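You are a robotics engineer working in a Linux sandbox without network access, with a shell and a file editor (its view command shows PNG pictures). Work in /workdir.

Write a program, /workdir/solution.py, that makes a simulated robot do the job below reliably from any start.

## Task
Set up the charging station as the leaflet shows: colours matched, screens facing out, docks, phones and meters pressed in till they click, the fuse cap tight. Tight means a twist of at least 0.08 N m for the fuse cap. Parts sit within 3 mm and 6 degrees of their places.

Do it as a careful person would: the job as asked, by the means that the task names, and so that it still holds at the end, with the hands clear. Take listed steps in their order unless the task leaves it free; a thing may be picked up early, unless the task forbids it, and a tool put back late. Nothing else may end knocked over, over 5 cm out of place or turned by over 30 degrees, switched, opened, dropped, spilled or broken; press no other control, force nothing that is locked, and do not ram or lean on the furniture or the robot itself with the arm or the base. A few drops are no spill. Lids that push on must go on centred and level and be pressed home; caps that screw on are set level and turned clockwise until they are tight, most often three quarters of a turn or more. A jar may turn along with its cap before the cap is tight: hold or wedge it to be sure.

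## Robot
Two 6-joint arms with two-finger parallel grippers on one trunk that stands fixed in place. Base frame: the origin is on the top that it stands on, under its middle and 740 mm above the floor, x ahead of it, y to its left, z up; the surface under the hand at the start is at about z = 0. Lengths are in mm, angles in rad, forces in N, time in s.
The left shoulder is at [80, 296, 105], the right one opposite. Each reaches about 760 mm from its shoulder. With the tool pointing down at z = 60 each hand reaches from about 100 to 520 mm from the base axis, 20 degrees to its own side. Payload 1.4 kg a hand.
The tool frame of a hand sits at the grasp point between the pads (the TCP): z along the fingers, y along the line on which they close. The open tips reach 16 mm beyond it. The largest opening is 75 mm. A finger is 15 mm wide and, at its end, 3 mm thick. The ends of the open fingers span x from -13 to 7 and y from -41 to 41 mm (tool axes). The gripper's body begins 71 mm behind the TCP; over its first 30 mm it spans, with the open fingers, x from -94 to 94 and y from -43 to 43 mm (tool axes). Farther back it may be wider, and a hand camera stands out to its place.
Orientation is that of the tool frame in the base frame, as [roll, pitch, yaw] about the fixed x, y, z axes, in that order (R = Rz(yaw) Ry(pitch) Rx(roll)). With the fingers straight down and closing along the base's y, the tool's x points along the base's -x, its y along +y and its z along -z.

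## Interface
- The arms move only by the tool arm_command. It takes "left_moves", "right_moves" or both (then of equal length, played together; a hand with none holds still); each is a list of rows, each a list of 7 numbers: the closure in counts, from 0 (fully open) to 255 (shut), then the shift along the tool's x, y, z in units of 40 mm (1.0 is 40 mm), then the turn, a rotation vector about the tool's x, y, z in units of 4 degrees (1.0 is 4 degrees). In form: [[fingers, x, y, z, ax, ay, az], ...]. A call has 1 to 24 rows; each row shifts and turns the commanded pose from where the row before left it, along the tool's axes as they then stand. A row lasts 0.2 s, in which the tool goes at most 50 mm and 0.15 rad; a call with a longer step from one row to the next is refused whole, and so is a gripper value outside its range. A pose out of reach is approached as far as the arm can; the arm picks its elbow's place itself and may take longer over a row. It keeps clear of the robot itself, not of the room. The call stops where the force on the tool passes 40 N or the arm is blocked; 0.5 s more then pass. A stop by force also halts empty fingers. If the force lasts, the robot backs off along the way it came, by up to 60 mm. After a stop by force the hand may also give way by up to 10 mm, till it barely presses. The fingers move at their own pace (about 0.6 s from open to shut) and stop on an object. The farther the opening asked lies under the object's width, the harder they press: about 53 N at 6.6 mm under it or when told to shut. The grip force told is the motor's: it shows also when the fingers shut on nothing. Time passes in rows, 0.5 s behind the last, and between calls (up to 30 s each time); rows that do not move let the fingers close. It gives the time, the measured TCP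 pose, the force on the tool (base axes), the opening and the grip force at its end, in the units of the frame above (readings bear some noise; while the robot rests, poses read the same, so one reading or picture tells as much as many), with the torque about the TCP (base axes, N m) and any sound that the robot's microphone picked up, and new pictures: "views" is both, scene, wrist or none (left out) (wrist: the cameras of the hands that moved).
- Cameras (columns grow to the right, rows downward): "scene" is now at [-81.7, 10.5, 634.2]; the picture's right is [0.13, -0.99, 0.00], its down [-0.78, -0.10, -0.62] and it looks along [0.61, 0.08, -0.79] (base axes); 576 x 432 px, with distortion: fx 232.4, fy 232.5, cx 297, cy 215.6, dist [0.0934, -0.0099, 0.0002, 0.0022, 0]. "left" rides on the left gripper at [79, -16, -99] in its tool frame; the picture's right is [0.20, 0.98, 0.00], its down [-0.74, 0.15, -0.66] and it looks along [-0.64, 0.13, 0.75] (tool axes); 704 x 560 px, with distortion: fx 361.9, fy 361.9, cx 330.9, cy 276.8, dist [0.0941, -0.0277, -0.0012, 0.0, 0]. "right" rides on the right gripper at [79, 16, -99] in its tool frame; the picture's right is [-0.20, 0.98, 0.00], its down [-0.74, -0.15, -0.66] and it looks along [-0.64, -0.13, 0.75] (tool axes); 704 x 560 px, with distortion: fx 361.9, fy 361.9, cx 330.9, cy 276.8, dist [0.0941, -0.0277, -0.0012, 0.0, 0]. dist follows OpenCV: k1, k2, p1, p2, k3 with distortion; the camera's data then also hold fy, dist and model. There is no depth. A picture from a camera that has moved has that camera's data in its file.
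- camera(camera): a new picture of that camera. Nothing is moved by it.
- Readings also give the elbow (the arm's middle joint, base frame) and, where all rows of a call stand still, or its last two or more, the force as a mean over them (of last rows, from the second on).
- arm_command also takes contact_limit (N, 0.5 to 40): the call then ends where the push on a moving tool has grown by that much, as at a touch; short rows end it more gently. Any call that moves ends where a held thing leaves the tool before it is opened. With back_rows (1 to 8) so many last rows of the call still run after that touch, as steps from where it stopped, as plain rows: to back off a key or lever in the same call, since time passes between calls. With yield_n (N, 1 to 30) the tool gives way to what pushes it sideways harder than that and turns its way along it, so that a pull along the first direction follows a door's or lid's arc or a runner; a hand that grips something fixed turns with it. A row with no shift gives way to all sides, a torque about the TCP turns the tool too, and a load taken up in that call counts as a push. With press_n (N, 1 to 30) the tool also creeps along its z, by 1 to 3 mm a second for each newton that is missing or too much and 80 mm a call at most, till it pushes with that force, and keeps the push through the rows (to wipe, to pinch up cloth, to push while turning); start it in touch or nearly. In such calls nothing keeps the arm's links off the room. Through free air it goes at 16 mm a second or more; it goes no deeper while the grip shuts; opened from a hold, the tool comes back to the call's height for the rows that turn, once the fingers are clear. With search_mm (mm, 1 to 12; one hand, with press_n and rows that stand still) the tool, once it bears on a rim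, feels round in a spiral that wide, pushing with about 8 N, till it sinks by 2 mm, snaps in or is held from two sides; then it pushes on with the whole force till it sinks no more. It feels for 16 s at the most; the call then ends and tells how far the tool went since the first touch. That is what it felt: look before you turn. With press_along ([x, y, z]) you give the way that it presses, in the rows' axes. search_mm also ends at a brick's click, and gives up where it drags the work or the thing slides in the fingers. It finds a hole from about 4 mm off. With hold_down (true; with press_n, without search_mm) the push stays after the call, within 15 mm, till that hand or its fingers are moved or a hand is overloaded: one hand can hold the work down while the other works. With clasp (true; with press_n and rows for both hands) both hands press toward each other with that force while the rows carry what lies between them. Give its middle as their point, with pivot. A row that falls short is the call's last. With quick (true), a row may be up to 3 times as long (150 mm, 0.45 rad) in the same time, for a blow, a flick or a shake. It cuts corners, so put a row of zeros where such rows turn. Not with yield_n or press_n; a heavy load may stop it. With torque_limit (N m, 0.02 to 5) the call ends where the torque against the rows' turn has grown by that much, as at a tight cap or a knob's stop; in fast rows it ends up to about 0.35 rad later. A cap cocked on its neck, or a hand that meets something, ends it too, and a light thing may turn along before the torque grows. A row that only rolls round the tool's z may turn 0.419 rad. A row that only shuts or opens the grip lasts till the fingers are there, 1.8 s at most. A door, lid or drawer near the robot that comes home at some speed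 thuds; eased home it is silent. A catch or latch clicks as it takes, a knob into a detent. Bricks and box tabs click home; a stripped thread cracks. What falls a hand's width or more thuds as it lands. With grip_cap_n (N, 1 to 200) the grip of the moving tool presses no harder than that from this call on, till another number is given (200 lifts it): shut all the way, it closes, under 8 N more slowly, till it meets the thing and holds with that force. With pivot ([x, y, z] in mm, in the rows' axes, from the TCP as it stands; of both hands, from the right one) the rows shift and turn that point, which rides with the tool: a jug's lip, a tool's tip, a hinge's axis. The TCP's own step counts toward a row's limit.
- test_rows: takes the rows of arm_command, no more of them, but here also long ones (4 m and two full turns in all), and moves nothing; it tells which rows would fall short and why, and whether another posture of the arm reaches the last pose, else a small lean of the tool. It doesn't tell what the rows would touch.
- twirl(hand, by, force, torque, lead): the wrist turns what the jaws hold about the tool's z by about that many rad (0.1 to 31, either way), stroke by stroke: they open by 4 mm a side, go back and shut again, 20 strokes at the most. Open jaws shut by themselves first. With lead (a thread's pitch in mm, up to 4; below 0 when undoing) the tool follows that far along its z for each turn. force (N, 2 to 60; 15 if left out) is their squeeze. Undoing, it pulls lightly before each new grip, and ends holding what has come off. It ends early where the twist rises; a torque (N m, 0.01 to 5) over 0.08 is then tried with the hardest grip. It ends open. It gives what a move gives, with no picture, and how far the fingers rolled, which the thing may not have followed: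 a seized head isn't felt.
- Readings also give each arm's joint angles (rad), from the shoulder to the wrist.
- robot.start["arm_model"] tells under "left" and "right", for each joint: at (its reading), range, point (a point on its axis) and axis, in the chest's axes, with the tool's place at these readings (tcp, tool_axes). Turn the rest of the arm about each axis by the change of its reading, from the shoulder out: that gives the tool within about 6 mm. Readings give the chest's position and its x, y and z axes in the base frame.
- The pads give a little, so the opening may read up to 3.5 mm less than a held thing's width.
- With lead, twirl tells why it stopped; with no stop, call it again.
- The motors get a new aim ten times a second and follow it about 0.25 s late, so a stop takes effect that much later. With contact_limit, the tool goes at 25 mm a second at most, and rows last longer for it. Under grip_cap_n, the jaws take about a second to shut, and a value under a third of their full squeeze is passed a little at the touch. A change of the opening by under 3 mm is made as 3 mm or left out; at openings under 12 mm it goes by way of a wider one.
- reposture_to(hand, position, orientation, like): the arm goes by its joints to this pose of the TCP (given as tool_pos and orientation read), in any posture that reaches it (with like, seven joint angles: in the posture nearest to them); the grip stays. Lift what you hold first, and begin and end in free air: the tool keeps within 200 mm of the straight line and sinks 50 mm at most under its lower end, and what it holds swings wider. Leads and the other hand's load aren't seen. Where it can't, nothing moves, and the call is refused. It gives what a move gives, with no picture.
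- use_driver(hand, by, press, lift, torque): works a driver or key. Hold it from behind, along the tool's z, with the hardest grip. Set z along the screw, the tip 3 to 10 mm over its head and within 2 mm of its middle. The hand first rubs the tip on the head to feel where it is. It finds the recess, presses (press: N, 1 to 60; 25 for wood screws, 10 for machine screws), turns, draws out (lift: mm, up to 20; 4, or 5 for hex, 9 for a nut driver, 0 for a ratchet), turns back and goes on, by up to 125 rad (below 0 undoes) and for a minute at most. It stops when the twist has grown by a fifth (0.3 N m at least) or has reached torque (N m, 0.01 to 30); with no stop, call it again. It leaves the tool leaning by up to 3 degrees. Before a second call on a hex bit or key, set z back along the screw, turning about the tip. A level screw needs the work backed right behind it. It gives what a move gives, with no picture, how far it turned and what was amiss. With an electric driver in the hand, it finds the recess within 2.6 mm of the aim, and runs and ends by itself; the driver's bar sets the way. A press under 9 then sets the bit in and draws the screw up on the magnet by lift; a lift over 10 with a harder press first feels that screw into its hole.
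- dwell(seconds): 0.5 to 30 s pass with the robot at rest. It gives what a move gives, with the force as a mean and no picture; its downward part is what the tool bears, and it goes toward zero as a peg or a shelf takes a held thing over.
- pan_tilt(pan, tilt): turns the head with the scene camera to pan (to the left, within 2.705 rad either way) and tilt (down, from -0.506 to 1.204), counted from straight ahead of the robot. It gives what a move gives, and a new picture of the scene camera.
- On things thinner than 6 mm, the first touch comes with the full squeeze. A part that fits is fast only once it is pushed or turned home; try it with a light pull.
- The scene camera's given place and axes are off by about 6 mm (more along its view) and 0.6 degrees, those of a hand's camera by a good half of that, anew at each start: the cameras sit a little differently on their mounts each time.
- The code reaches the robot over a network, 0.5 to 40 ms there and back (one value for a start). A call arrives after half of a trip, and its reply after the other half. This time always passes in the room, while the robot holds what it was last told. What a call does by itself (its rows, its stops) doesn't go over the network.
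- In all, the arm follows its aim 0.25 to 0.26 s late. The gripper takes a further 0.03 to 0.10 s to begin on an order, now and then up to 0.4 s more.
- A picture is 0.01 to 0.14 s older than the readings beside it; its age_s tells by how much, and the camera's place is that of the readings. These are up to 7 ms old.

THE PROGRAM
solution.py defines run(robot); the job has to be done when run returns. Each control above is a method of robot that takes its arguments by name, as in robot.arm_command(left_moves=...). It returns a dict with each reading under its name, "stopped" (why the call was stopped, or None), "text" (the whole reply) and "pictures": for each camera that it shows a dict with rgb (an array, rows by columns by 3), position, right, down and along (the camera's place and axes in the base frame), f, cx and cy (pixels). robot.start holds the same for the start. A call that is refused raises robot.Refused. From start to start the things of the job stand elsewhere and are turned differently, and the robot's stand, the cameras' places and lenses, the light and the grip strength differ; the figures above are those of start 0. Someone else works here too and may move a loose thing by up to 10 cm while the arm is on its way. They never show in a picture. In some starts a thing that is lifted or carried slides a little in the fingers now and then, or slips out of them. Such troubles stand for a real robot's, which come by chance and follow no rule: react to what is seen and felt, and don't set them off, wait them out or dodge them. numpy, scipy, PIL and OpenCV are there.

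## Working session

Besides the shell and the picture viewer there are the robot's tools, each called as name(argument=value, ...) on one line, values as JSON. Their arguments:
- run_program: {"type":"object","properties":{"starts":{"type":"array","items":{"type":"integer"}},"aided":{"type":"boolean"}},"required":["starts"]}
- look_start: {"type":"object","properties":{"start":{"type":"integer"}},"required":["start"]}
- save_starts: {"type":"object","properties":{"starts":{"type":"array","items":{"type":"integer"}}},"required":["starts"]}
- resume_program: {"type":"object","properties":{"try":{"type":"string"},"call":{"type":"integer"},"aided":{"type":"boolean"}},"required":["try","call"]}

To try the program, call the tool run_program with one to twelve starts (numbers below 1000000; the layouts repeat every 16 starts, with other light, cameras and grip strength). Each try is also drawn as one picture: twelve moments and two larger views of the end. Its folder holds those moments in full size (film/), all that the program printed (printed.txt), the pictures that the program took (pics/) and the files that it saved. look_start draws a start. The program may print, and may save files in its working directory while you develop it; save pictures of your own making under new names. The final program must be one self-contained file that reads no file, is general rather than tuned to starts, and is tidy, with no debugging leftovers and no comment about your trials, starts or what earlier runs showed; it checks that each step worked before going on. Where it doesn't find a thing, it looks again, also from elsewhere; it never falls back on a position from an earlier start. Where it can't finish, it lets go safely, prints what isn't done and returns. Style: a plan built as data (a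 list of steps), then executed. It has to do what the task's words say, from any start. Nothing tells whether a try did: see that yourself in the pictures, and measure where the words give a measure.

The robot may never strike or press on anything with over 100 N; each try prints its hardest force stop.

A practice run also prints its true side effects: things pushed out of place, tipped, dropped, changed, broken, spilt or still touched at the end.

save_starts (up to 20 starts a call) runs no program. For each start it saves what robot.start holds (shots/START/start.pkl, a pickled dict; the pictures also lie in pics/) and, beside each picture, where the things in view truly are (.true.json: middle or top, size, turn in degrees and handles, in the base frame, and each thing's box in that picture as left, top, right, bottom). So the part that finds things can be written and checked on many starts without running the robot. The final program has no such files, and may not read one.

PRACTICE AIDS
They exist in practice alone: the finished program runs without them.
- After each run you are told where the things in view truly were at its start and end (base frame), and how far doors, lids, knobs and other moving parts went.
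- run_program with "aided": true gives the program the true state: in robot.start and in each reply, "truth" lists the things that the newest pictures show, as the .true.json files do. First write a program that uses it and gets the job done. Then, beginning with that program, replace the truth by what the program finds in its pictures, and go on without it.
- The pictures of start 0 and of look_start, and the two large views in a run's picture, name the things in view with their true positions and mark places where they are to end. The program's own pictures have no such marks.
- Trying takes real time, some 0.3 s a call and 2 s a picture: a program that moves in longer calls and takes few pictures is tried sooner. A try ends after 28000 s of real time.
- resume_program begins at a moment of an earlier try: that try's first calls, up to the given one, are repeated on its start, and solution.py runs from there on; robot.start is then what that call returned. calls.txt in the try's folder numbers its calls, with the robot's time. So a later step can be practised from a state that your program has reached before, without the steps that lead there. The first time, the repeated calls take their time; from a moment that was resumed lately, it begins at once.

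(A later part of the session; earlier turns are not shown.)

View /workdir/v/a.png

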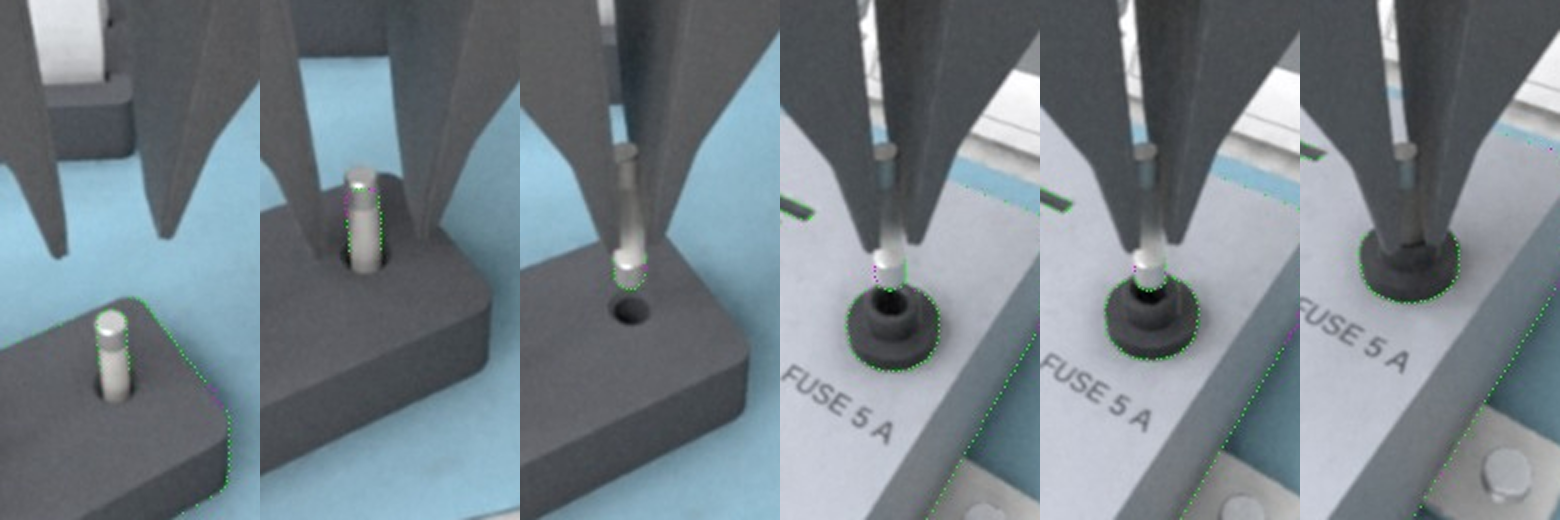

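```bash
cd /workdir && ls && wc -l src/*.py devtail.py
```

```text
__pycache__
ba0.pkl
ba0.py
ba1.pkl
ba1.py
ba2.pkl
ba2.py
build.py
cal1.py
cal2.pkl
cal2.py
data.py
dev.py
devtail.py
exp.py
fing.py
kin.py
layouts.pkl
m1.pkl
m1.py
m2.py
mont.py
parts.py
pics
plantest.py
plot.py
runs
shots
solution.py
src
start0
t.pkl
t.py
v
vis.py
xlib.py
   10 src/00_head.py
  146 src/10_geometry.py
  262 src/20_fit.py
   67 src/30_models.py
   99 src/35_spot.py
   87 src/40_chain.py
  189 src/45_arm.py
   95 src/50_survey.py
  170 src/55_room.py
  120 src/60_route.py
  178 src/65_bench.py
  292 src/70_job.py
    5 src/80_plan.py
   82 devtail.py
 1802 total
```

```bash
cd /workdir && cat src/00_head.py src/10_geometry.py src/20_fit.py src/30_models.py
```

```text
import copy
import functools
import itertools

import cv2
import numpy as np
from scipy.linalg import block_diag
from scipy.spatial import ConvexHull
from scipy.spatial.transform import Rotation

# ---------------------------------------------------------------- geometry

X, Y, Z = np.eye(3)
DOWN = np.diag([-1.0, 1.0, -1.0])


def rot(axis, angle):
    """Rotation matrix (or a stack of them) about a unit axis."""
    return Rotation.from_rotvec(np.multiply.outer(angle, np.asarray(axis, float))).as_matrix()


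def pose(p=(0, 0, 0), R=None):
    T = np.eye(4)
    T[:3, 3] = p
    if R is not None:
        T[:3, :3] = R
    return T


def flat_pose(x, y, z, yaw=0.0):
    return pose((x, y, z), rot(Z, yaw))


def inv(T):
    return pose(-T[:3, :3].T @ T[:3, 3], T[:3, :3].T)


def apply(T, P):
    return np.asarray(P, float) @ T[:3, :3].T + T[:3, 3]


def shifted(T, by):
    return pose(T[:3, 3] + by, T[:3, :3])


def step(d):
    """The pose that a shift and a rotation vector make."""
    return pose(d[:3], Rotation.from_rotvec(d[3:]).as_matrix())


def gap(A, B):
    """Shift and rotation vector from pose A to pose B, in A's axes."""
    D = inv(A) @ B
    return np.r_[D[:3, 3], Rotation.from_matrix(D[:3, :3]).as_rotvec()]


def between(A, B, share):
    return A @ step(gap(A, B) * share)


def yaw_of(T):
    return np.arctan2(T[1, 0], T[0, 0])


def lean_of(T):
    return np.arccos(np.clip(T[2, 2], -1, 1))


def wrap(a):
    return (a + np.pi) % (2 * np.pi) - np.pi


def norm(v):
    return np.linalg.norm(v, axis=-1)


def unit(v):
    v = np.asarray(v, float)
    return v / (norm(v)[..., None] + 1e-12)


def skew(v):
    return np.cross(np.eye(3), v)


def carry_over(T):
    """Turns a small motion of a frame into the motion of a pose T that rides on it."""
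    R = T[:3, :3].T
    return np.block([[R, -R @ skew(T[:3, 3])], [np.zeros((3, 3)), R]])


def spread(mm, deg):
    """Covariance of a pose from its standard deviations along and about its axes."""
    return np.diag(np.r_[np.broadcast_to(mm, 3), np.radians(np.broadcast_to(deg, 3))] ** 2)


class Solid:
    """A convex body: the hull of some points. Its tone tells how its outline shows in a picture."""

    def __init__(self, points, tone=None):
        hull = ConvexHull(np.asarray(points, float))
        self.points, self.tone = hull.points[hull.vertices], tone
        _, first, face = np.unique(hull.equations.round(4) + 0.0, axis=0, return_index=True, return_inverse=True)
        self.planes, face = hull.equations[first], face.ravel()
        ends, sides = [], []
        for i, (corners, others) in enumerate(zip(hull.simplices, hull.neighbors)):
            for k, j in enumerate(others):
                if j > i and face[i] != face[j]:
                    ends.append(hull.points[np.delete(corners, k)])
                    sides.append((face[i], face[j]))
        self.ends, self.sides = np.array(ends), np.array(sides)
        self.middle = (self.points.min(0) + self.points.max(0)) / 2
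        self.radius = norm(self.points - self.middle).max()

    def hides(self, eye, P, grow=0.0):
        """Which of the points P lie behind or in this body, seen from eye."""
        n, d = self.planes[:, :3], self.planes[:, 3] - grow
        start, rate = n @ eye + d, (P - eye) @ n.T
        t = -start / np.where(abs(rate) < 1e-9, 1e-9, rate)
        enter = np.where(rate < -1e-9, t, 0).max(1)
        leave = np.where(rate >= -1e-9, t, 1).min(1)
        return enter < np.minimum(leave, 1)

    def distance(self, P):
        return (P @ self.planes[:, :3].T + self.planes[:, 3]).max(-1)


def box(x, y, z, tone=None, bevel=0.0):
    """A block between the given bounds; a number stands for plus and minus that much."""
    bounds = [(-b, b) if np.isscalar(b) else b for b in (x, y, z)]
    corners = np.array(list(itertools.product(*bounds)), float)
    if bevel:
        inward = np.sign(corners.mean(0) - corners) * bevel
        corners = np.concatenate([corners + inward * (1 - axis) for axis in np.eye(3)])
    return Solid(corners, tone)


def rounded(a, b, r, n=3):
    """Outline of a rectangle with half sides a and b and round corners."""
    turns = [(k + i / n) * np.pi / 2 for k in range(4) for i in range(n + 1)]
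    signs = np.repeat([(1, 1), (-1, 1), (-1, -1), (1, -1)], n + 1, axis=0)
    return signs * (a - r, b - r) + r * np.c_[np.cos(turns), np.sin(turns)]


def slab(axis, middle, a, b, half, r, bevel=0.0, tone=None):
    """A plate across the given axis, with round corners and bevelled rims."""
    layers = [(bevel, half), (0, half - bevel)]
    P = [np.insert(rounded(a - cut, b - cut, r - cut), axis, sign * h, axis=1)
         for cut, h in layers for sign in (-1, 1)]
    return Solid(np.concatenate(P) + middle, tone)


def drum(radius, z, tone=None, at=(0, 0), sides=20):
    a = np.arange(sides) * 2 * np.pi / sides
    ring = at + radius * 1.005 * np.c_[np.cos(a), np.sin(a)]
    return Solid([(x, y, h) for x, y in ring for h in z], tone)
# ---------------------------------------------------------------- fitting shapes to pictures

# A tone is a mix of red, green and blue that rises from outside an edge to inside it.
# The fourth number is 1 where it may as well fall.
TONES = {
    "red": (0.8, -0.5, -0.3, 0), "yellow": (0.4, 0.4, -0.8, 0),
    "green": (-0.3, 0.8, -0.5, 0), "blue": (-0.1, -0.7, 0.8, 0),
    "dark": (-0.33, -0.34, -0.33, 0), "light": (0.5, 0.3, 0.2, 0), "any": (0.6, 0.25, 0.15, 1),
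}
COLOURS = ("red", "yellow", "green", "blue")
TONES.update({"not " + colour: tuple(-v for v in TONES[colour]) for colour in COLOURS})


class Shape:
    """Convex bodies, and marks: lines on their faces as (end, end, inward, face normal, tone, chamfer)."""

    def __init__(self, solids, marks=()):
        self.solids, self.marks = list(solids), list(marks)

    def __add__(self, other):
        return Shape(self.solids + other.solids, self.marks + other.marks)

    def moved(self, by):
        return Shape([Solid(solid.points + by, solid.tone) for solid in self.solids],
                     [(a + by, b + by, *rest) for a, b, *rest in self.marks])

    def lines(self, eye):
        """The marks that face the eye and the outlines of the bodies."""
        found = []
        for a, b, inward, normal, tone, chamfer in self.marks:
            sight = unit(eye - (a + b) / 2)
            if sight @ normal > 0.12:
                sunk = chamfer * ((normal - inward) if sight @ (normal + inward) < 0 else 0)
                found.append((a + sunk, b + sunk, inward, tone, -1))
        for i, solid in enumerate(self.solids):
            if solid.tone:
                facing = solid.planes[:, :3] @ eye + solid.planes[:, 3] > 0
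                for a, b in solid.ends[facing[solid.sides[:, 0]] != facing[solid.sides[:, 1]]]:
                    found.append((a, b, solid.middle - a, solid.tone, i))
        return found


def frame_marks(middle, u, v, tone, chamfer=0.0, corner=0.0):
    """The four sides of a rectangle with half sides u and v on a face with normal u x v."""
    middle, u, v = (np.array(w, float) for w in (middle, u, v))
    normal = unit(np.cross(u, v))
    middle = middle - chamfer * normal
    return [(middle + s * p - q, middle + s * p + q, -s * unit(p), normal, tone, chamfer)
            for p, q in ((u, v - corner * unit(v)), (v, u - corner * unit(u))) for s in (-1, 1)]


class View:
    """A picture with its lens. T is the camera's pose and cov its doubt."""

    def __init__(self, picture, gains=None):
        self.focus = np.array([picture["f"], picture.get("fy", picture["f"])], float)
        self.centre = np.array([picture["cx"], picture["cy"]], float)
        self.dist = np.array(picture.get("dist", np.zeros(5)), float)
        axes = np.array([picture["right"], picture["down"], picture["along"]], float).T
        self.T = self.read = pose(picture["position"], Rotation.from_matrix(axes).as_matrix())
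        self.cov = np.zeros((6, 6))
        self.blinds = []
        rgb = np.asarray(picture["rgb"], np.float32)[..., :3]
        self.size = np.array(rgb.shape[1::-1])
        self.gains = self.balance(rgb) if gains is None else gains
        rgb = cv2.GaussianBlur(rgb, (0, 0), 0.6) * self.gains.astype(np.float32)
        self.image = rgb / np.float32(np.percentile(rgb[::6, ::6].mean(2), 85))

    @staticmethod
    def balance(rgb):
        """Gains that make the commonest bright colour grey, leaving out the bluish half of the picture."""
        px = cv2.blur(rgb, (5, 5))[::6, ::6].reshape(-1, 3) + 1
        px = np.log(px[px.mean(1) > np.percentile(px.mean(1), 45)])
        tint = px - px.mean(1, keepdims=True)
        warmth = tint[:, 0] - tint[:, 2]
        cast = np.median(tint[warmth >= np.median(warmth)], 0)
        for width in (0.15, 0.1, 0.06):
            weight = np.exp(-(norm(tint - cast) / width) ** 2) + 1e-9
            cast = weight @ tint / weight.sum()
        return np.exp(-cast)

    def lens(self, Q):
        """Pixels of points given in the camera's frame."""
        depth = np.maximum(Q[..., 2], 1e-3)
        x, y = np.clip(Q[..., 0] / depth, -1.5, 1.5), np.clip(Q[..., 1] / depth, -1.5, 1.5)
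        k1, k2, p1, p2, k3 = self.dist
        r2 = x * x + y * y
        far = np.minimum(r2, 2.6)
        g = 1 + far * (k1 + far * (k2 + far * k3))
        bent = np.stack([x * g + 2 * p1 * x * y + p2 * (r2 + 2 * x * x),
                         y * g + p1 * (r2 + 2 * y * y) + 2 * p2 * x * y], -1)
        return bent * self.focus + self.centre

    def project(self, P):
        return self.lens(apply(inv(self.T), P))

    def rays(self, uv):
        uv = np.atleast_2d(np.asarray(uv, float))
        Q = np.c_[(uv - self.centre) / self.focus, np.ones(len(uv))]
        for _ in range(10):
            Q[:, :2] += 0.85 * (uv - self.lens(Q)) / self.focus
        return Q @ self.T[:3, :3].T

    def on_level(self, uv, z):
        ray = self.rays(uv)
        return self.T[:3, 3] + ray * ((z - self.T[2, 3]) / np.minimum(ray[:, 2], -1e-3))[:, None]

    def holds(self, uv, rim=3):
        return ((uv > rim) & (uv < self.size - 1 - rim)).all(-1)

    def shows(self, thing):
        """Whether the middle of a thing lies well within the picture."""
        Q = apply(inv(self.T) @ thing.T, thing.middle)
        return Q[2] > 30 and self.holds(self.lens(Q), 25)

    def sample(self, uv, image=None):
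        uv = np.asarray(uv, np.float32)
        image = self.image if image is None else image
        return cv2.remap(image, uv[..., 0], uv[..., 1], cv2.INTER_LINEAR, borderMode=cv2.BORDER_REPLICATE)

    def hidden(self, P, others=()):
        """Which points the hand's own body or other things, as (shape, pose, margin), hide."""
        eye, out = self.T[:3, 3], np.zeros(len(P), bool)
        sight = unit(P - eye)
        for shape, T, grow in [*self.blinds, *others]:
            back = inv(T)
            local_eye, local = apply(back, eye), apply(back, P)
            for solid in shape.solids:
                offset = apply(T, solid.middle) - eye
                near = ~out & (norm(np.cross(sight, offset)) < solid.radius + 2 * grow)
                if near.any():
                    out[near] = solid.hides(local_eye, local[near], grow)
        return out


class Edges:
    """Points on the lines of a shape that a view should show, and how they move with the shape's pose."""

    def __init__(self, view, shape, T, others, spacing):
        self.view, self.count = view, 0
        to_camera = inv(view.T) @ T
        eye = inv(to_camera)[:3, 3]
        lines = shape.lines(eye)
        if not lines:
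            return
        a, b, inward = (np.array([line[k] for line in lines]) for k in range(3))
        pixel = norm((a + b) / 2 - eye) / view.focus[0]
        length = norm(np.cross(b - a, unit(a - eye))) / pixel
        is_mark = np.array([line[4] < 0 for line in lines])
        counts = np.clip(np.round(length / spacing), length > 1.2, 60).astype(int)
        line = np.repeat(np.arange(len(lines)), counts)
        share = np.concatenate([(np.arange(n) + 0.5) / max(n, 1) for n in counts])
        trim = np.where(is_mark, np.minimum(1.5 / (length + 1e-6), 0.3), 0)[line]
        P = a[line] + (b - a)[line] * (trim + share * (1 - 2 * trim))[:, None]
        out = unit(np.cross((b - a)[line], P - eye))
        out *= -np.sign((out * inward[line]).sum(1))[:, None] * pixel[line, None]
        Q = apply(to_camera, P)
        keep = (Q[:, 2] > 20) & view.holds(view.lens(Q))
        self.total = len(P)
        owner = np.array([item[4] for item in lines])[line]
        tone = np.array([item[3] for item in lines])[line]
        for i, solid in enumerate(shape.solids):
            keep &= (owner == i) | ~solid.hides(eye, P + unit(eye - P) * np.where(owner < 0, 2.5, 0.3)[:, None])
            if solid.tone:
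                keep &= (owner == i) | (owner < 0) | (tone != solid.tone) | ~solid.hides(eye, eye + 3 * (P + 1.5 * out - eye))
        keep[keep] = ~view.hidden(apply(T, P[keep]), others)
        self.count = int(keep.sum())
        if not self.count:
            return
        P, Q, out, self.line, self.tone = P[keep], Q[keep], out[keep], line[keep], tone[keep]
        self.P, self.uv = P, view.lens(Q)
        R = to_camera[:3, :3]
        along = unit(view.lens(Q + 0.1 * unit(b - a)[self.line] @ R.T) - self.uv)
        self.normal = along[:, ::-1] * (1, -1)
        self.normal *= np.sign(((view.lens(Q + out @ R.T) - self.uv) * self.normal).sum(1))[:, None]
        slope = np.stack([((view.lens(Q + 0.01 * R[:, k]) - self.uv) * self.normal).sum(1) for k in range(3)], 1) * 100
        self.J = np.c_[slope, np.cross(P, slope)]
        self.weight = 1 / np.sqrt(np.bincount(self.line)[self.line] * 0.25 + 1)

    def strength(self, reach):
        """How much of the expected edge there is at each whole pixel from -reach to reach outward."""
        s = np.arange(-reach - 1, reach + 2)[None, :, None]
        line = self.uv[:, None] + s * self.normal[:, None]
        along = (self.normal[:, ::-1] * (1, -1))[:, None]
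        colours = sum(self.view.sample(line + k * along) for k in (-1, 0, 1)) / 3
        mix = np.array([TONES[t] for t in self.tone])
        level = np.einsum("nsc,nc->ns", colours, mix[:, :3])
        drop = (level[:, :-2] - level[:, 2:]) / np.sqrt(np.maximum(colours[:, 1:-1].mean(2), 0.03) + 0.1)
        drop = np.where(mix[:, 3:] > 0, abs(drop), drop)
        return np.maximum(drop, 0) * self.view.holds(line[:, 1:-1], 0)

    def nearest(self, reach):
        """Offset and trust of the best edge within reach of each point."""
        S = self.strength(reach + 1)
        s = np.arange(-reach, reach + 1)
        peak = (S[:, 1:-1] >= S[:, :-2]) & (S[:, 1:-1] >= S[:, 2:])
        k = (S[:, 1:-1] * peak / (1 + (s / (0.6 * reach)) ** 2)).argmax(1)
        i = np.arange(len(S))
        before, top, after = S[i, k], S[i, k + 1], S[i, k + 2]
        offset = s[k] + np.clip(0.5 * (before - after) / np.minimum(before - 2 * top + after, -1e-6), -0.6, 0.6)
        return offset, peak[i, k] * top ** 2 / (top ** 2 + 0.05 ** 2)


class Fit:
    """The pose of a shape that suits a view best. support is the share of its edges that were found."""

    def __init__(self, view, shape, T, cov, others=(), search=True):
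        self.view, self.shape, self.others = view, shape, others
        self.guess, self.prior = T, np.linalg.inv(cov + 1e-10 * np.eye(6))
        self.T, self.cov, self.info = T, cov, np.zeros((6, 6))
        self.count, self.support, self.seen = 0, 0.0, 0.0
        if search:
            self.search(cov)
            self.search(cov * 0.15)
        for reach, width in ((4, 1.5), (2, 0.7), (2, 0.45)):
            self.refine(reach, width)

    def search(self, cov):
        """Tries many poses within the doubt and closes in on those that lie on the most edges."""
        edges = Edges(self.view, self.shape, self.T, self.others, 4.0)
        if edges.count < 6:
            return
        root = np.linalg.cholesky(cov + 1e-10 * np.eye(6))
        J = (edges.J @ root).astype(np.float32)
        sway = np.percentile(norm(J), 90)
        reach = int(np.clip(3 * sway + 2, 4, 70))
        S = edges.strength(reach)
        S = (S ** 2 / (S ** 2 + 0.08 ** 2) * edges.weight[:, None] ** 0.5).astype(np.float32)
        start = np.linalg.solve(root, gap(self.guess, self.T))
        rows = (np.arange(edges.count) * (2 * reach + 1))[None]
        chance = np.random.default_rng(0)
        tries = chance.standard_normal((1500, 6)) * chance.uniform(0.3, 1.4, (1500, 1))
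        tries[0] = 0
        prior = root.T @ self.prior @ root
        for blur in np.geomspace(max(sway / 3, 0.8), 0.6, 5):
            soft = np.maximum(cv2.GaussianBlur(S, (2 * int(2.5 * blur) + 1, 1), blur) * (1 + blur / 2) ** 0.7, 0.7 * S)
            soft[:, [0, -1]] = 0
            at = np.clip(np.rint(tries.astype(np.float32) @ J.T) + reach, 0, 2 * reach).astype(int)
            far = ((tries + start) @ prior * (tries + start)).sum(1)
            score = soft.ravel()[rows + at].mean(1) - 0.002 * far
            best = tries[np.argsort(-score)[:20]]
            shape = np.linalg.cholesky(np.linalg.inv(J.T @ J / (edges.count * (0.5 * blur) ** 2) + 4 * np.eye(6)))
            tries = np.r_[best, best[chance.integers(0, 20, 500)] + chance.standard_normal((500, 6)) @ shape.T]
        self.T = self.T @ step(root @ best[0])

    def refine(self, reach, width):
        edges = self.edges = Edges(self.view, self.shape, self.T, self.others, 2.5)
        self.count = edges.count
        if edges.count < 6:
            self.support = 0.0
            return
        offset, trust = edges.nearest(reach)
        drift, d = gap(self.guess, self.T), np.zeros(6)
        for _ in range(5):
            miss = offset - edges.J @ d
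            w = trust * edges.weight ** 2 / (1 + (miss / width) ** 2) ** 2 / 0.3 ** 2
            self.info = edges.J.T @ (w[:, None] * edges.J)
            self.cov = np.linalg.inv(self.info + self.prior)
            d = self.cov @ (edges.J.T @ (w * offset) - self.prior @ drift)
        self.T = self.T @ step(d)
        self.found = (abs(offset - edges.J @ d) < 1.0) & (trust > 0.3)
        self.support, self.seen = self.found.mean(), edges.count / edges.total

# ---------------------------------------------------------------- what the things look like

# A part's frame has its origin in the middle of its foot; set in place, x points away from the robot.
# The station's frame lies on its top, in the middle of the row of coloured labels.
MAT, STATION_TOP = 2.0, 36.4
BAYS = dict(zip(COLOURS, (117.0, 39.0, -39.0, -117.0)))
HOLDER = (31.0, -181.0)
HOLES = {"rest": (50.62, 2.25, 25.32, 0.95), "dock": (31.0, 14.22, 20.17, 0.95), "meter": (-25.0, 2.37, 6.13, 1.3)}


def hole_marks(kind, bay):
    x, deep, wide, chamfer = HOLES[kind]
    return frame_marks((x, BAYS[bay], 0), deep * X, wide * Y, "dark", chamfer)


LABELS = Shape([], [m for bay, y in BAYS.items() for m in frame_marks((0, y, 0), 7 * X, 27 * Y, bay)])
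HOUSING = Shape([slab(2, (19.2, -18.1, -17.2), 62.3, 180, 17.2, 6.2, 0.4, "any")],
                frame_marks((-43.07, -18.1, -17.4), 10.8 * Z, 165 * Y, "dark"))
FUSE_HOLDER = Shape([drum(9.85, (0, 4), "dark", HOLDER), drum(5.85, (4, 9.5), "dark", HOLDER)])
STATION = LABELS + HOUSING + FUSE_HOLDER + Shape([], [m for bay in BAYS for kind in HOLES for m in hole_marks(kind, bay)])
LEAFLET = Shape([Solid([(x + back, y, z) for x, z in ((0, 0), (160, 258)) for y in (-213, 213) for back in (0, 2)], "light")])


def dock_shape(colour):
    return Shape([box(14, 20, (0, 20.1), colour, 0.95), box((-14, -3.2), 20, (18, 26.2), colour, 0.95),
                  slab(2, (10, 0, 23.3), 1.25, 4, 3.2, 1, 0, "not " + colour)])


def phone_shape(colour):
    return Shape([slab(0, (0, 0, 62), 29, 62, 5, 8.4, 1, colour)],
                 frame_marks((-5, 0, 62), 58 * Z, 25.75 * Y, "not " + colour, corner=6)
                 + frame_marks((-5, 0, 85.6), 8.2 * Z, 15.3 * Y, "light"))


REST = Shape([slab(0, (0, 0, 42.5), 25, 42.5, 2, 6.5, 0.5, "any")])
METER = Shape([slab(0, (0, 0, 36.85), 12, 25.25, 6.05, 2.1, 0.9, "any"), box(2.25, 6, (0, 13))],
              frame_marks((-6.05, 0, 35.87), 19.59 * Z, 9.66 * Y, "dark")
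              + frame_marks((-6.05, 0, 43.24), 9.58 * Z, 8.1 * Y, "light")
              + frame_marks((0, 0, 62.1), 2.25 * X, 6.12 * Y, "dark"))
FUSE = Shape([drum(3.1, (0, 32), "any", sides=12)])
CAP = Shape([Solid(np.r_[drum(10.95, (0, 18.7)).points, drum(9.6, (0, 20)).points], "dark")])

# Each rack: its half length, half width and height, and the feet of the things in it.
RACKS = {
    "phone": ((101, 40, 30), [(52 * k - 78, 0, 6) for k in range(4)]),
    "rest": ((84.3, 34.5, 26), [(44 * k - 66, 0, 6) for k in range(4)]),
    "meter": ((22, 113, 20), [(0, 96 - 48 * k, 8) for k in range(4)] + [(0, -96, 6)]),
}


def rack_shape(kind):
    a, b, h = RACKS[kind][0]
    return Shape([slab(2, (0, 0, h / 2), a, b, h / 2, 5, 0.8, "dark")])


@functools.lru_cache
def finger_shape(opening):
    """Both fingers, from the tips to where they stop tapering, in the tool frame."""
    tip = [(6.2, 0, 13.6), (6.2, 2.7, 13.6), (-5.45, 0, 13.9), (-5.45, 2.7, 13.9)]
    knee = [(x, y, -10.2) for x in (5.35, -24.55) for y in (0, 7.4)]
    root = [(x, y, -48) for x in (5.8, -49) for y in (0, 22.4)]
    return Shape([Solid([(x, side * (y + opening / 2), z) for x, y, z in part], "dark")
                  for side in (-1, 1) for part in (tip + knee, knee + root)])


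PALM = Shape([box((-94, 8), 90, (-105, -44))])
```

```bash
cd /workdir && cat src/35_spot.py src/40_chain.py
```

```text
# ---------------------------------------------------------------- spotting things in a wide view

BENCH = np.array([[40, -520], [680, 720]])


def colour_maps(view):
    """For each kind of surface, how much each pixel looks like it."""
    if not hasattr(view, "maps"):
        r, g, b = np.log(view.image + 0.03).transpose(2, 0, 1)
        u, v, bright = r - g, b - g, view.image.max(2)
        ramp = lambda x, low, high: np.clip((x - low) / (high - low), 0, 1).astype(np.float32)
        maps = {"red": ramp(u - 0.7 * abs(v), 0.15, 0.45), "yellow": ramp(-v - 2.5 * abs(u - 0.17), 0.15, 0.5),
                "green": ramp(np.minimum(-0.62 * u, -v), 0.07, 0.22), "blue": ramp(np.minimum(v, 0.25 - u), 0.21, 0.38)}
        maps["colour"] = np.max(list(maps.values()), 0)
        maps["dark"] = ramp(-bright, -0.48, -0.3) * (1 - maps["colour"])
        maps["white"] = ramp(bright, 0.4, 0.62) * ramp(-np.hypot(u, v), -0.25, -0.12)
        maps["ground"] = (1 - maps["dark"]) * (1 - maps["colour"])
        view.maps = maps
    return view.maps


def station_sketch():
    patches = [(HOUSING.solids[0].points, "white"), (box((-43.2, -43), (-183, 147), (-28, -7)).points, "dark")]
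    for bay, y in BAYS.items():
        patches += [(box((17, 45), (y - 20, y + 20), 0.1).points, "dark"), (box(7, (y - 27, y + 27), 0.1).points, bay)]
    return patches


def rack_sketch(kind):
    """Coloured patches, the farthest first, that look like a full rack from the robot's side."""
    (a, b, h), feet = RACKS[kind]
    contents = {"phone": [(box(5, 29, (24, 124)), "colour"), (box((-5.2, -5), 24, (24, 117)), None)],
                "rest": [(box(2, 25, (20, 85)), "white")],
                "meter": [(box(6, 12, (12, 62)), "white"), (box((-6.2, -6), 9, (18, 55)), None)]}[kind]
    patches = [(box(a + 14, b + 14, (0, h)).points, "ground"), (box(a + 4, b + 4, (0, h + 3)).points, None),
               (box(a, b, (0, h)).points, "dark")]
    return patches + [(solid.points + foot, look) for foot in feet[3::-1] for solid, look in contents]


def match_sketch(view, patches, T, reach):
    """Slides a sketch drawn at T over the picture. Gives the best score and the pose that goes with it."""
    outlines = [view.project(apply(T, points)) for points, _ in patches]
    low = np.floor(np.concatenate(outlines).min(0)).astype(int)
    size = np.ceil(np.concatenate(outlines).max(0)).astype(int) - low + 1
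    if size.max() > 1.2 * view.size.max():
        return 0.0, T
    looks = sorted({look for _, look in patches if look})
    canvas = np.zeros(size[::-1], np.uint8)
    for outline, (_, look) in zip(outlines, patches):
        hull = cv2.convexHull(np.rint((outline - low) * 8).astype(np.int32))
        cv2.fillConvexPoly(canvas, hull, looks.index(look) + 1 if look else 0, shift=3)
    window = np.float32([[1, 0, reach - low[0]], [0, 1, reach - low[1]]])
    score = np.zeros((2 * reach + 1, 2 * reach + 1))
    for k, look in enumerate(looks):
        mask = (canvas == k + 1).astype(np.float32)
        area = cv2.warpAffine(colour_maps(view)[look], window, tuple(size + 2 * reach), flags=cv2.INTER_NEAREST)
        score += np.log(0.05 + cv2.matchTemplate(area, mask, cv2.TM_CCORR).clip(0) / max(mask.sum(), 1)) / len(looks)
    _, best, _, at = cv2.minMaxLoc(score)
    return np.exp(best), pose(view.on_level(view.project(T[:3, 3]) + at - reach, T[2, 3])[0], T[:3, :3])


def spot_sketch(view, patches, level, yaws, around=None):
    """The best few poses of a sketch anywhere on the bench, or near a point, the best first."""
    cell = int(view.focus[0] / 6)
    uv = np.mgrid[cell // 2:view.size[0]:cell, cell // 2:view.size[1]:cell].reshape(2, -1).T
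    spots = view.on_level(uv, level)
    spots = spots[((spots[:, :2] > BENCH[0] + (60, 0)) & (spots[:, :2] < BENCH[1] - (90, 0))).all(1)]
    if around is not None:
        spots = spots[norm(spots[:, :2] - around[:2]) < 220]
    tries, found = [match_sketch(view, patches, flat_pose(*spot, yaw), cell // 2 + 3)
                    for spot in spots for yaw in np.radians(yaws)], []
    while tries and len(found) < 4:
        best = max(tries, key=lambda t: t[0])
        tries = [t for t in tries if norm(t[1][:3, 3] - best[1][:3, 3]) > 30]
        for turn in (0.16, 0.08, 0.04):
            best = max((match_sketch(view, patches, best[1] @ pose(R=rot(Z, k * turn)), 5) for k in (-1, 0, 1)), key=lambda t: t[0])
        found.append(best)
    return [T for score, T in sorted(found, key=lambda t: -t[0]) if score > 0.3 and T[0, 3] > BENCH[0, 0] + 90]


def spot_blobs(view, look, size, level, known):
    """Places of patches of one look that suit a thing of this size, with scores. known: (points, margin) to leave out."""
    mask = (colour_maps(view)[look] > 0.5).astype(np.uint8)
    for points, margin in known:
        inside = apply(inv(view.T), points)[:, 2] > 10
        if inside.sum() > 2:
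            hull = cv2.convexHull(np.rint(view.project(points[inside])).astype(np.int32))
            cv2.fillConvexPoly(mask, hull, 0)
            cv2.polylines(mask, [hull], True, 0, max(1, int(2 * margin * view.focus[0] / norm(points.mean(0) - view.T[:3, 3]))))
    _, _, stats, middles = cv2.connectedComponentsWithStats(cv2.morphologyEx(mask, cv2.MORPH_OPEN, np.ones((2, 2))))
    found = []
    for (_, _, wide, high, area), uv in zip(stats[1:], middles[1:]):
        spot = view.on_level(uv, level)[0]
        depth = apply(inv(view.T), spot)[2]
        share = area * (depth / view.focus[0] / size) ** 2 * depth / norm(spot - view.T[:3, 3])
        if (spot[:2] > BENCH[0]).all() and (spot[:2] < BENCH[1]).all() and 0.04 < share < 2.5:
            found.append((np.exp(-abs(np.log(share))) * min(1, area / max(wide, high) ** 2 / 0.5), spot))
    return sorted(found, key=lambda f: -f[0])

# ---------------------------------------------------------------- kinematics

JOINTS = [0, 1, 3, 4, 5, 6]


class Chain:
    """The six joints of one arm. Every method takes a stack of joint angles or poses."""

    def __init__(self, start, side):
        model = start["arm_model"][side]
        axes, origin = np.array(start["chest axes"]), np.array(start["chest position"])
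        self.home, self.range = np.array(model["at"])[JOINTS], np.array(model["range"])[JOINTS]
        self.points = np.array(model["point"])[JOINTS] @ axes + origin
        self.axes = unit(np.array(model["axis"])[JOINTS] @ axes)
        self.tool = pose(np.array(model["tcp"]) @ axes + origin,
                         Rotation.from_matrix((np.array(model["tool_axes"]) @ axes).T).as_matrix())
        p, a = self.points, self.axes
        wrist = p[5] + a[5] * ((p[4] - p[5]) @ a[5])
        self.wrist, self.roll_axis = apply(inv(self.tool), wrist), a[5] @ self.tool[:3, :3]
        self.bearing = np.arctan2(-a[1, 0], a[1, 1])
        self.links = [self.in_plane(v, self.bearing) for v in np.diff([*p[:4], wrist], axis=0)]
        self.bend_axis = self.in_plane(a[4], self.bearing)
        self.handed = np.sign(np.cross(a[1], a[5]) @ a[4])

    @staticmethod
    def in_plane(v, bearing):
        return v[..., 0] * np.cos(bearing) + v[..., 1] * np.sin(bearing) - 1j * v[..., 2]

    def forward(self, q):
        """The tool's poses, and a point on each joint's axis with that axis."""
        q = np.atleast_2d(q)
        R, shift, points, axes = np.eye(3)[None], np.zeros((1, 3)), [], []
        for p, a, angle in zip(self.points, self.axes, (q - self.home).T):
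            at = R @ p + shift
            R = R @ rot(a, angle)
            shift = at - R @ p
            points.append(R @ p + shift)
            axes.append(R @ a)
        T = np.tile(np.eye(4), (len(q), 1, 1))
        T[:, :3, :3], T[:, :3, 3] = R, shift
        return T @ self.tool, np.stack(points, 1), np.stack(axes, 1)

    def jacobian(self, q, at=(0, 0, 0)):
        """Shift of a point of the tool and turn of the tool, in base axes, for each joint."""
        T, points, axes = self.forward(q)
        lever = (T[:, :3, :3] @ np.asarray(at, float) + T[:, :3, 3])[:, None] - points
        return np.concatenate([np.cross(axes, lever), axes], 2).transpose(0, 2, 1)

    def own_weight(self, q):
        """Torque of the arm's weight about each joint, in N m."""
        T, p, axes = self.forward(q)
        on_tool = [T[:, :3, :3] @ v + T[:, :3, 3] for v in (self.wrist, self.wrist * (1, 1, 0.55))]
        masses = zip((1.3, 1.0, 0.45, 0.4, 0.7), [(p[:, 1] + p[:, 2]) / 2, (p[:, 2] + p[:, 3]) / 2, p[:, 4], *on_tool])
        return sum((np.cross(centre[:, None] - p, -9.81e-3 * kg * Z) * axes).sum(2) * (np.arange(6) <= k + 1)
                   for k, (kg, centre) in enumerate(masses))

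    def inverse(self, T):
        """Joint angles, elbow up, and by how much they stay within their ranges (below 0: out of reach)."""
        T = np.reshape(T, (-1, 4, 4))
        R, a = T[:, :3, :3], self.axes
        shoulder, upper, fore, hand = self.links
        wrist = T[:, :3, 3] + R @ self.wrist - self.points[0]
        bearing = np.arctan2(wrist[:, 1], wrist[:, 0])
        across = np.stack([-np.sin(bearing), np.cos(bearing), 0 * bearing], 1)
        pitch = np.angle(self.in_plane(self.handed * np.cross(across, R @ self.roll_axis), bearing) / self.bend_axis)
        span = self.in_plane(wrist, bearing) - hand * np.exp(1j * pitch) - shoulder
        cosine = (abs(span) ** 2 - abs(upper) ** 2 - abs(fore) ** 2) / (2 * abs(upper * fore))
        elbow = np.arccos(np.clip(cosine, -1, 1)) - np.angle(fore / upper)
        lift = np.angle(span / (upper + fore * np.exp(1j * elbow)))
        swing = bearing - self.bearing
        rest = (rot(Z, swing) @ rot(a[1], pitch)).transpose(0, 2, 1) @ R @ self.tool[:3, :3].T
        v = rest @ a[5]
        bend = np.arctan2(v @ np.cross(a[4], a[5]), v @ a[5])
        v = rot(a[4], -bend) @ rest @ a[4]
        roll = np.arctan2(v @ np.cross(a[5], a[4]), v @ a[4])
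        q = self.home + np.stack([swing * a[0, 2], lift, elbow, pitch - lift - elbow, bend, roll], 1)
        q = self.range.mean(1) + wrap(q - self.range.mean(1))
        return q, np.where(abs(cosine) < 1, self.margin(q), np.minimum(self.margin(q), 1 - abs(cosine)))

    def margin(self, q):
        return np.minimum(q - self.range[:, 0], self.range[:, 1] - q).min(-1)


def tool_axes(yaw, tilt):
    """Fingers down, heading along yaw and tipped forward by tilt (both in degrees)."""
    return rot(Z, np.radians(yaw)) @ rot(Y, -np.radians(tilt)) @ DOWN
```

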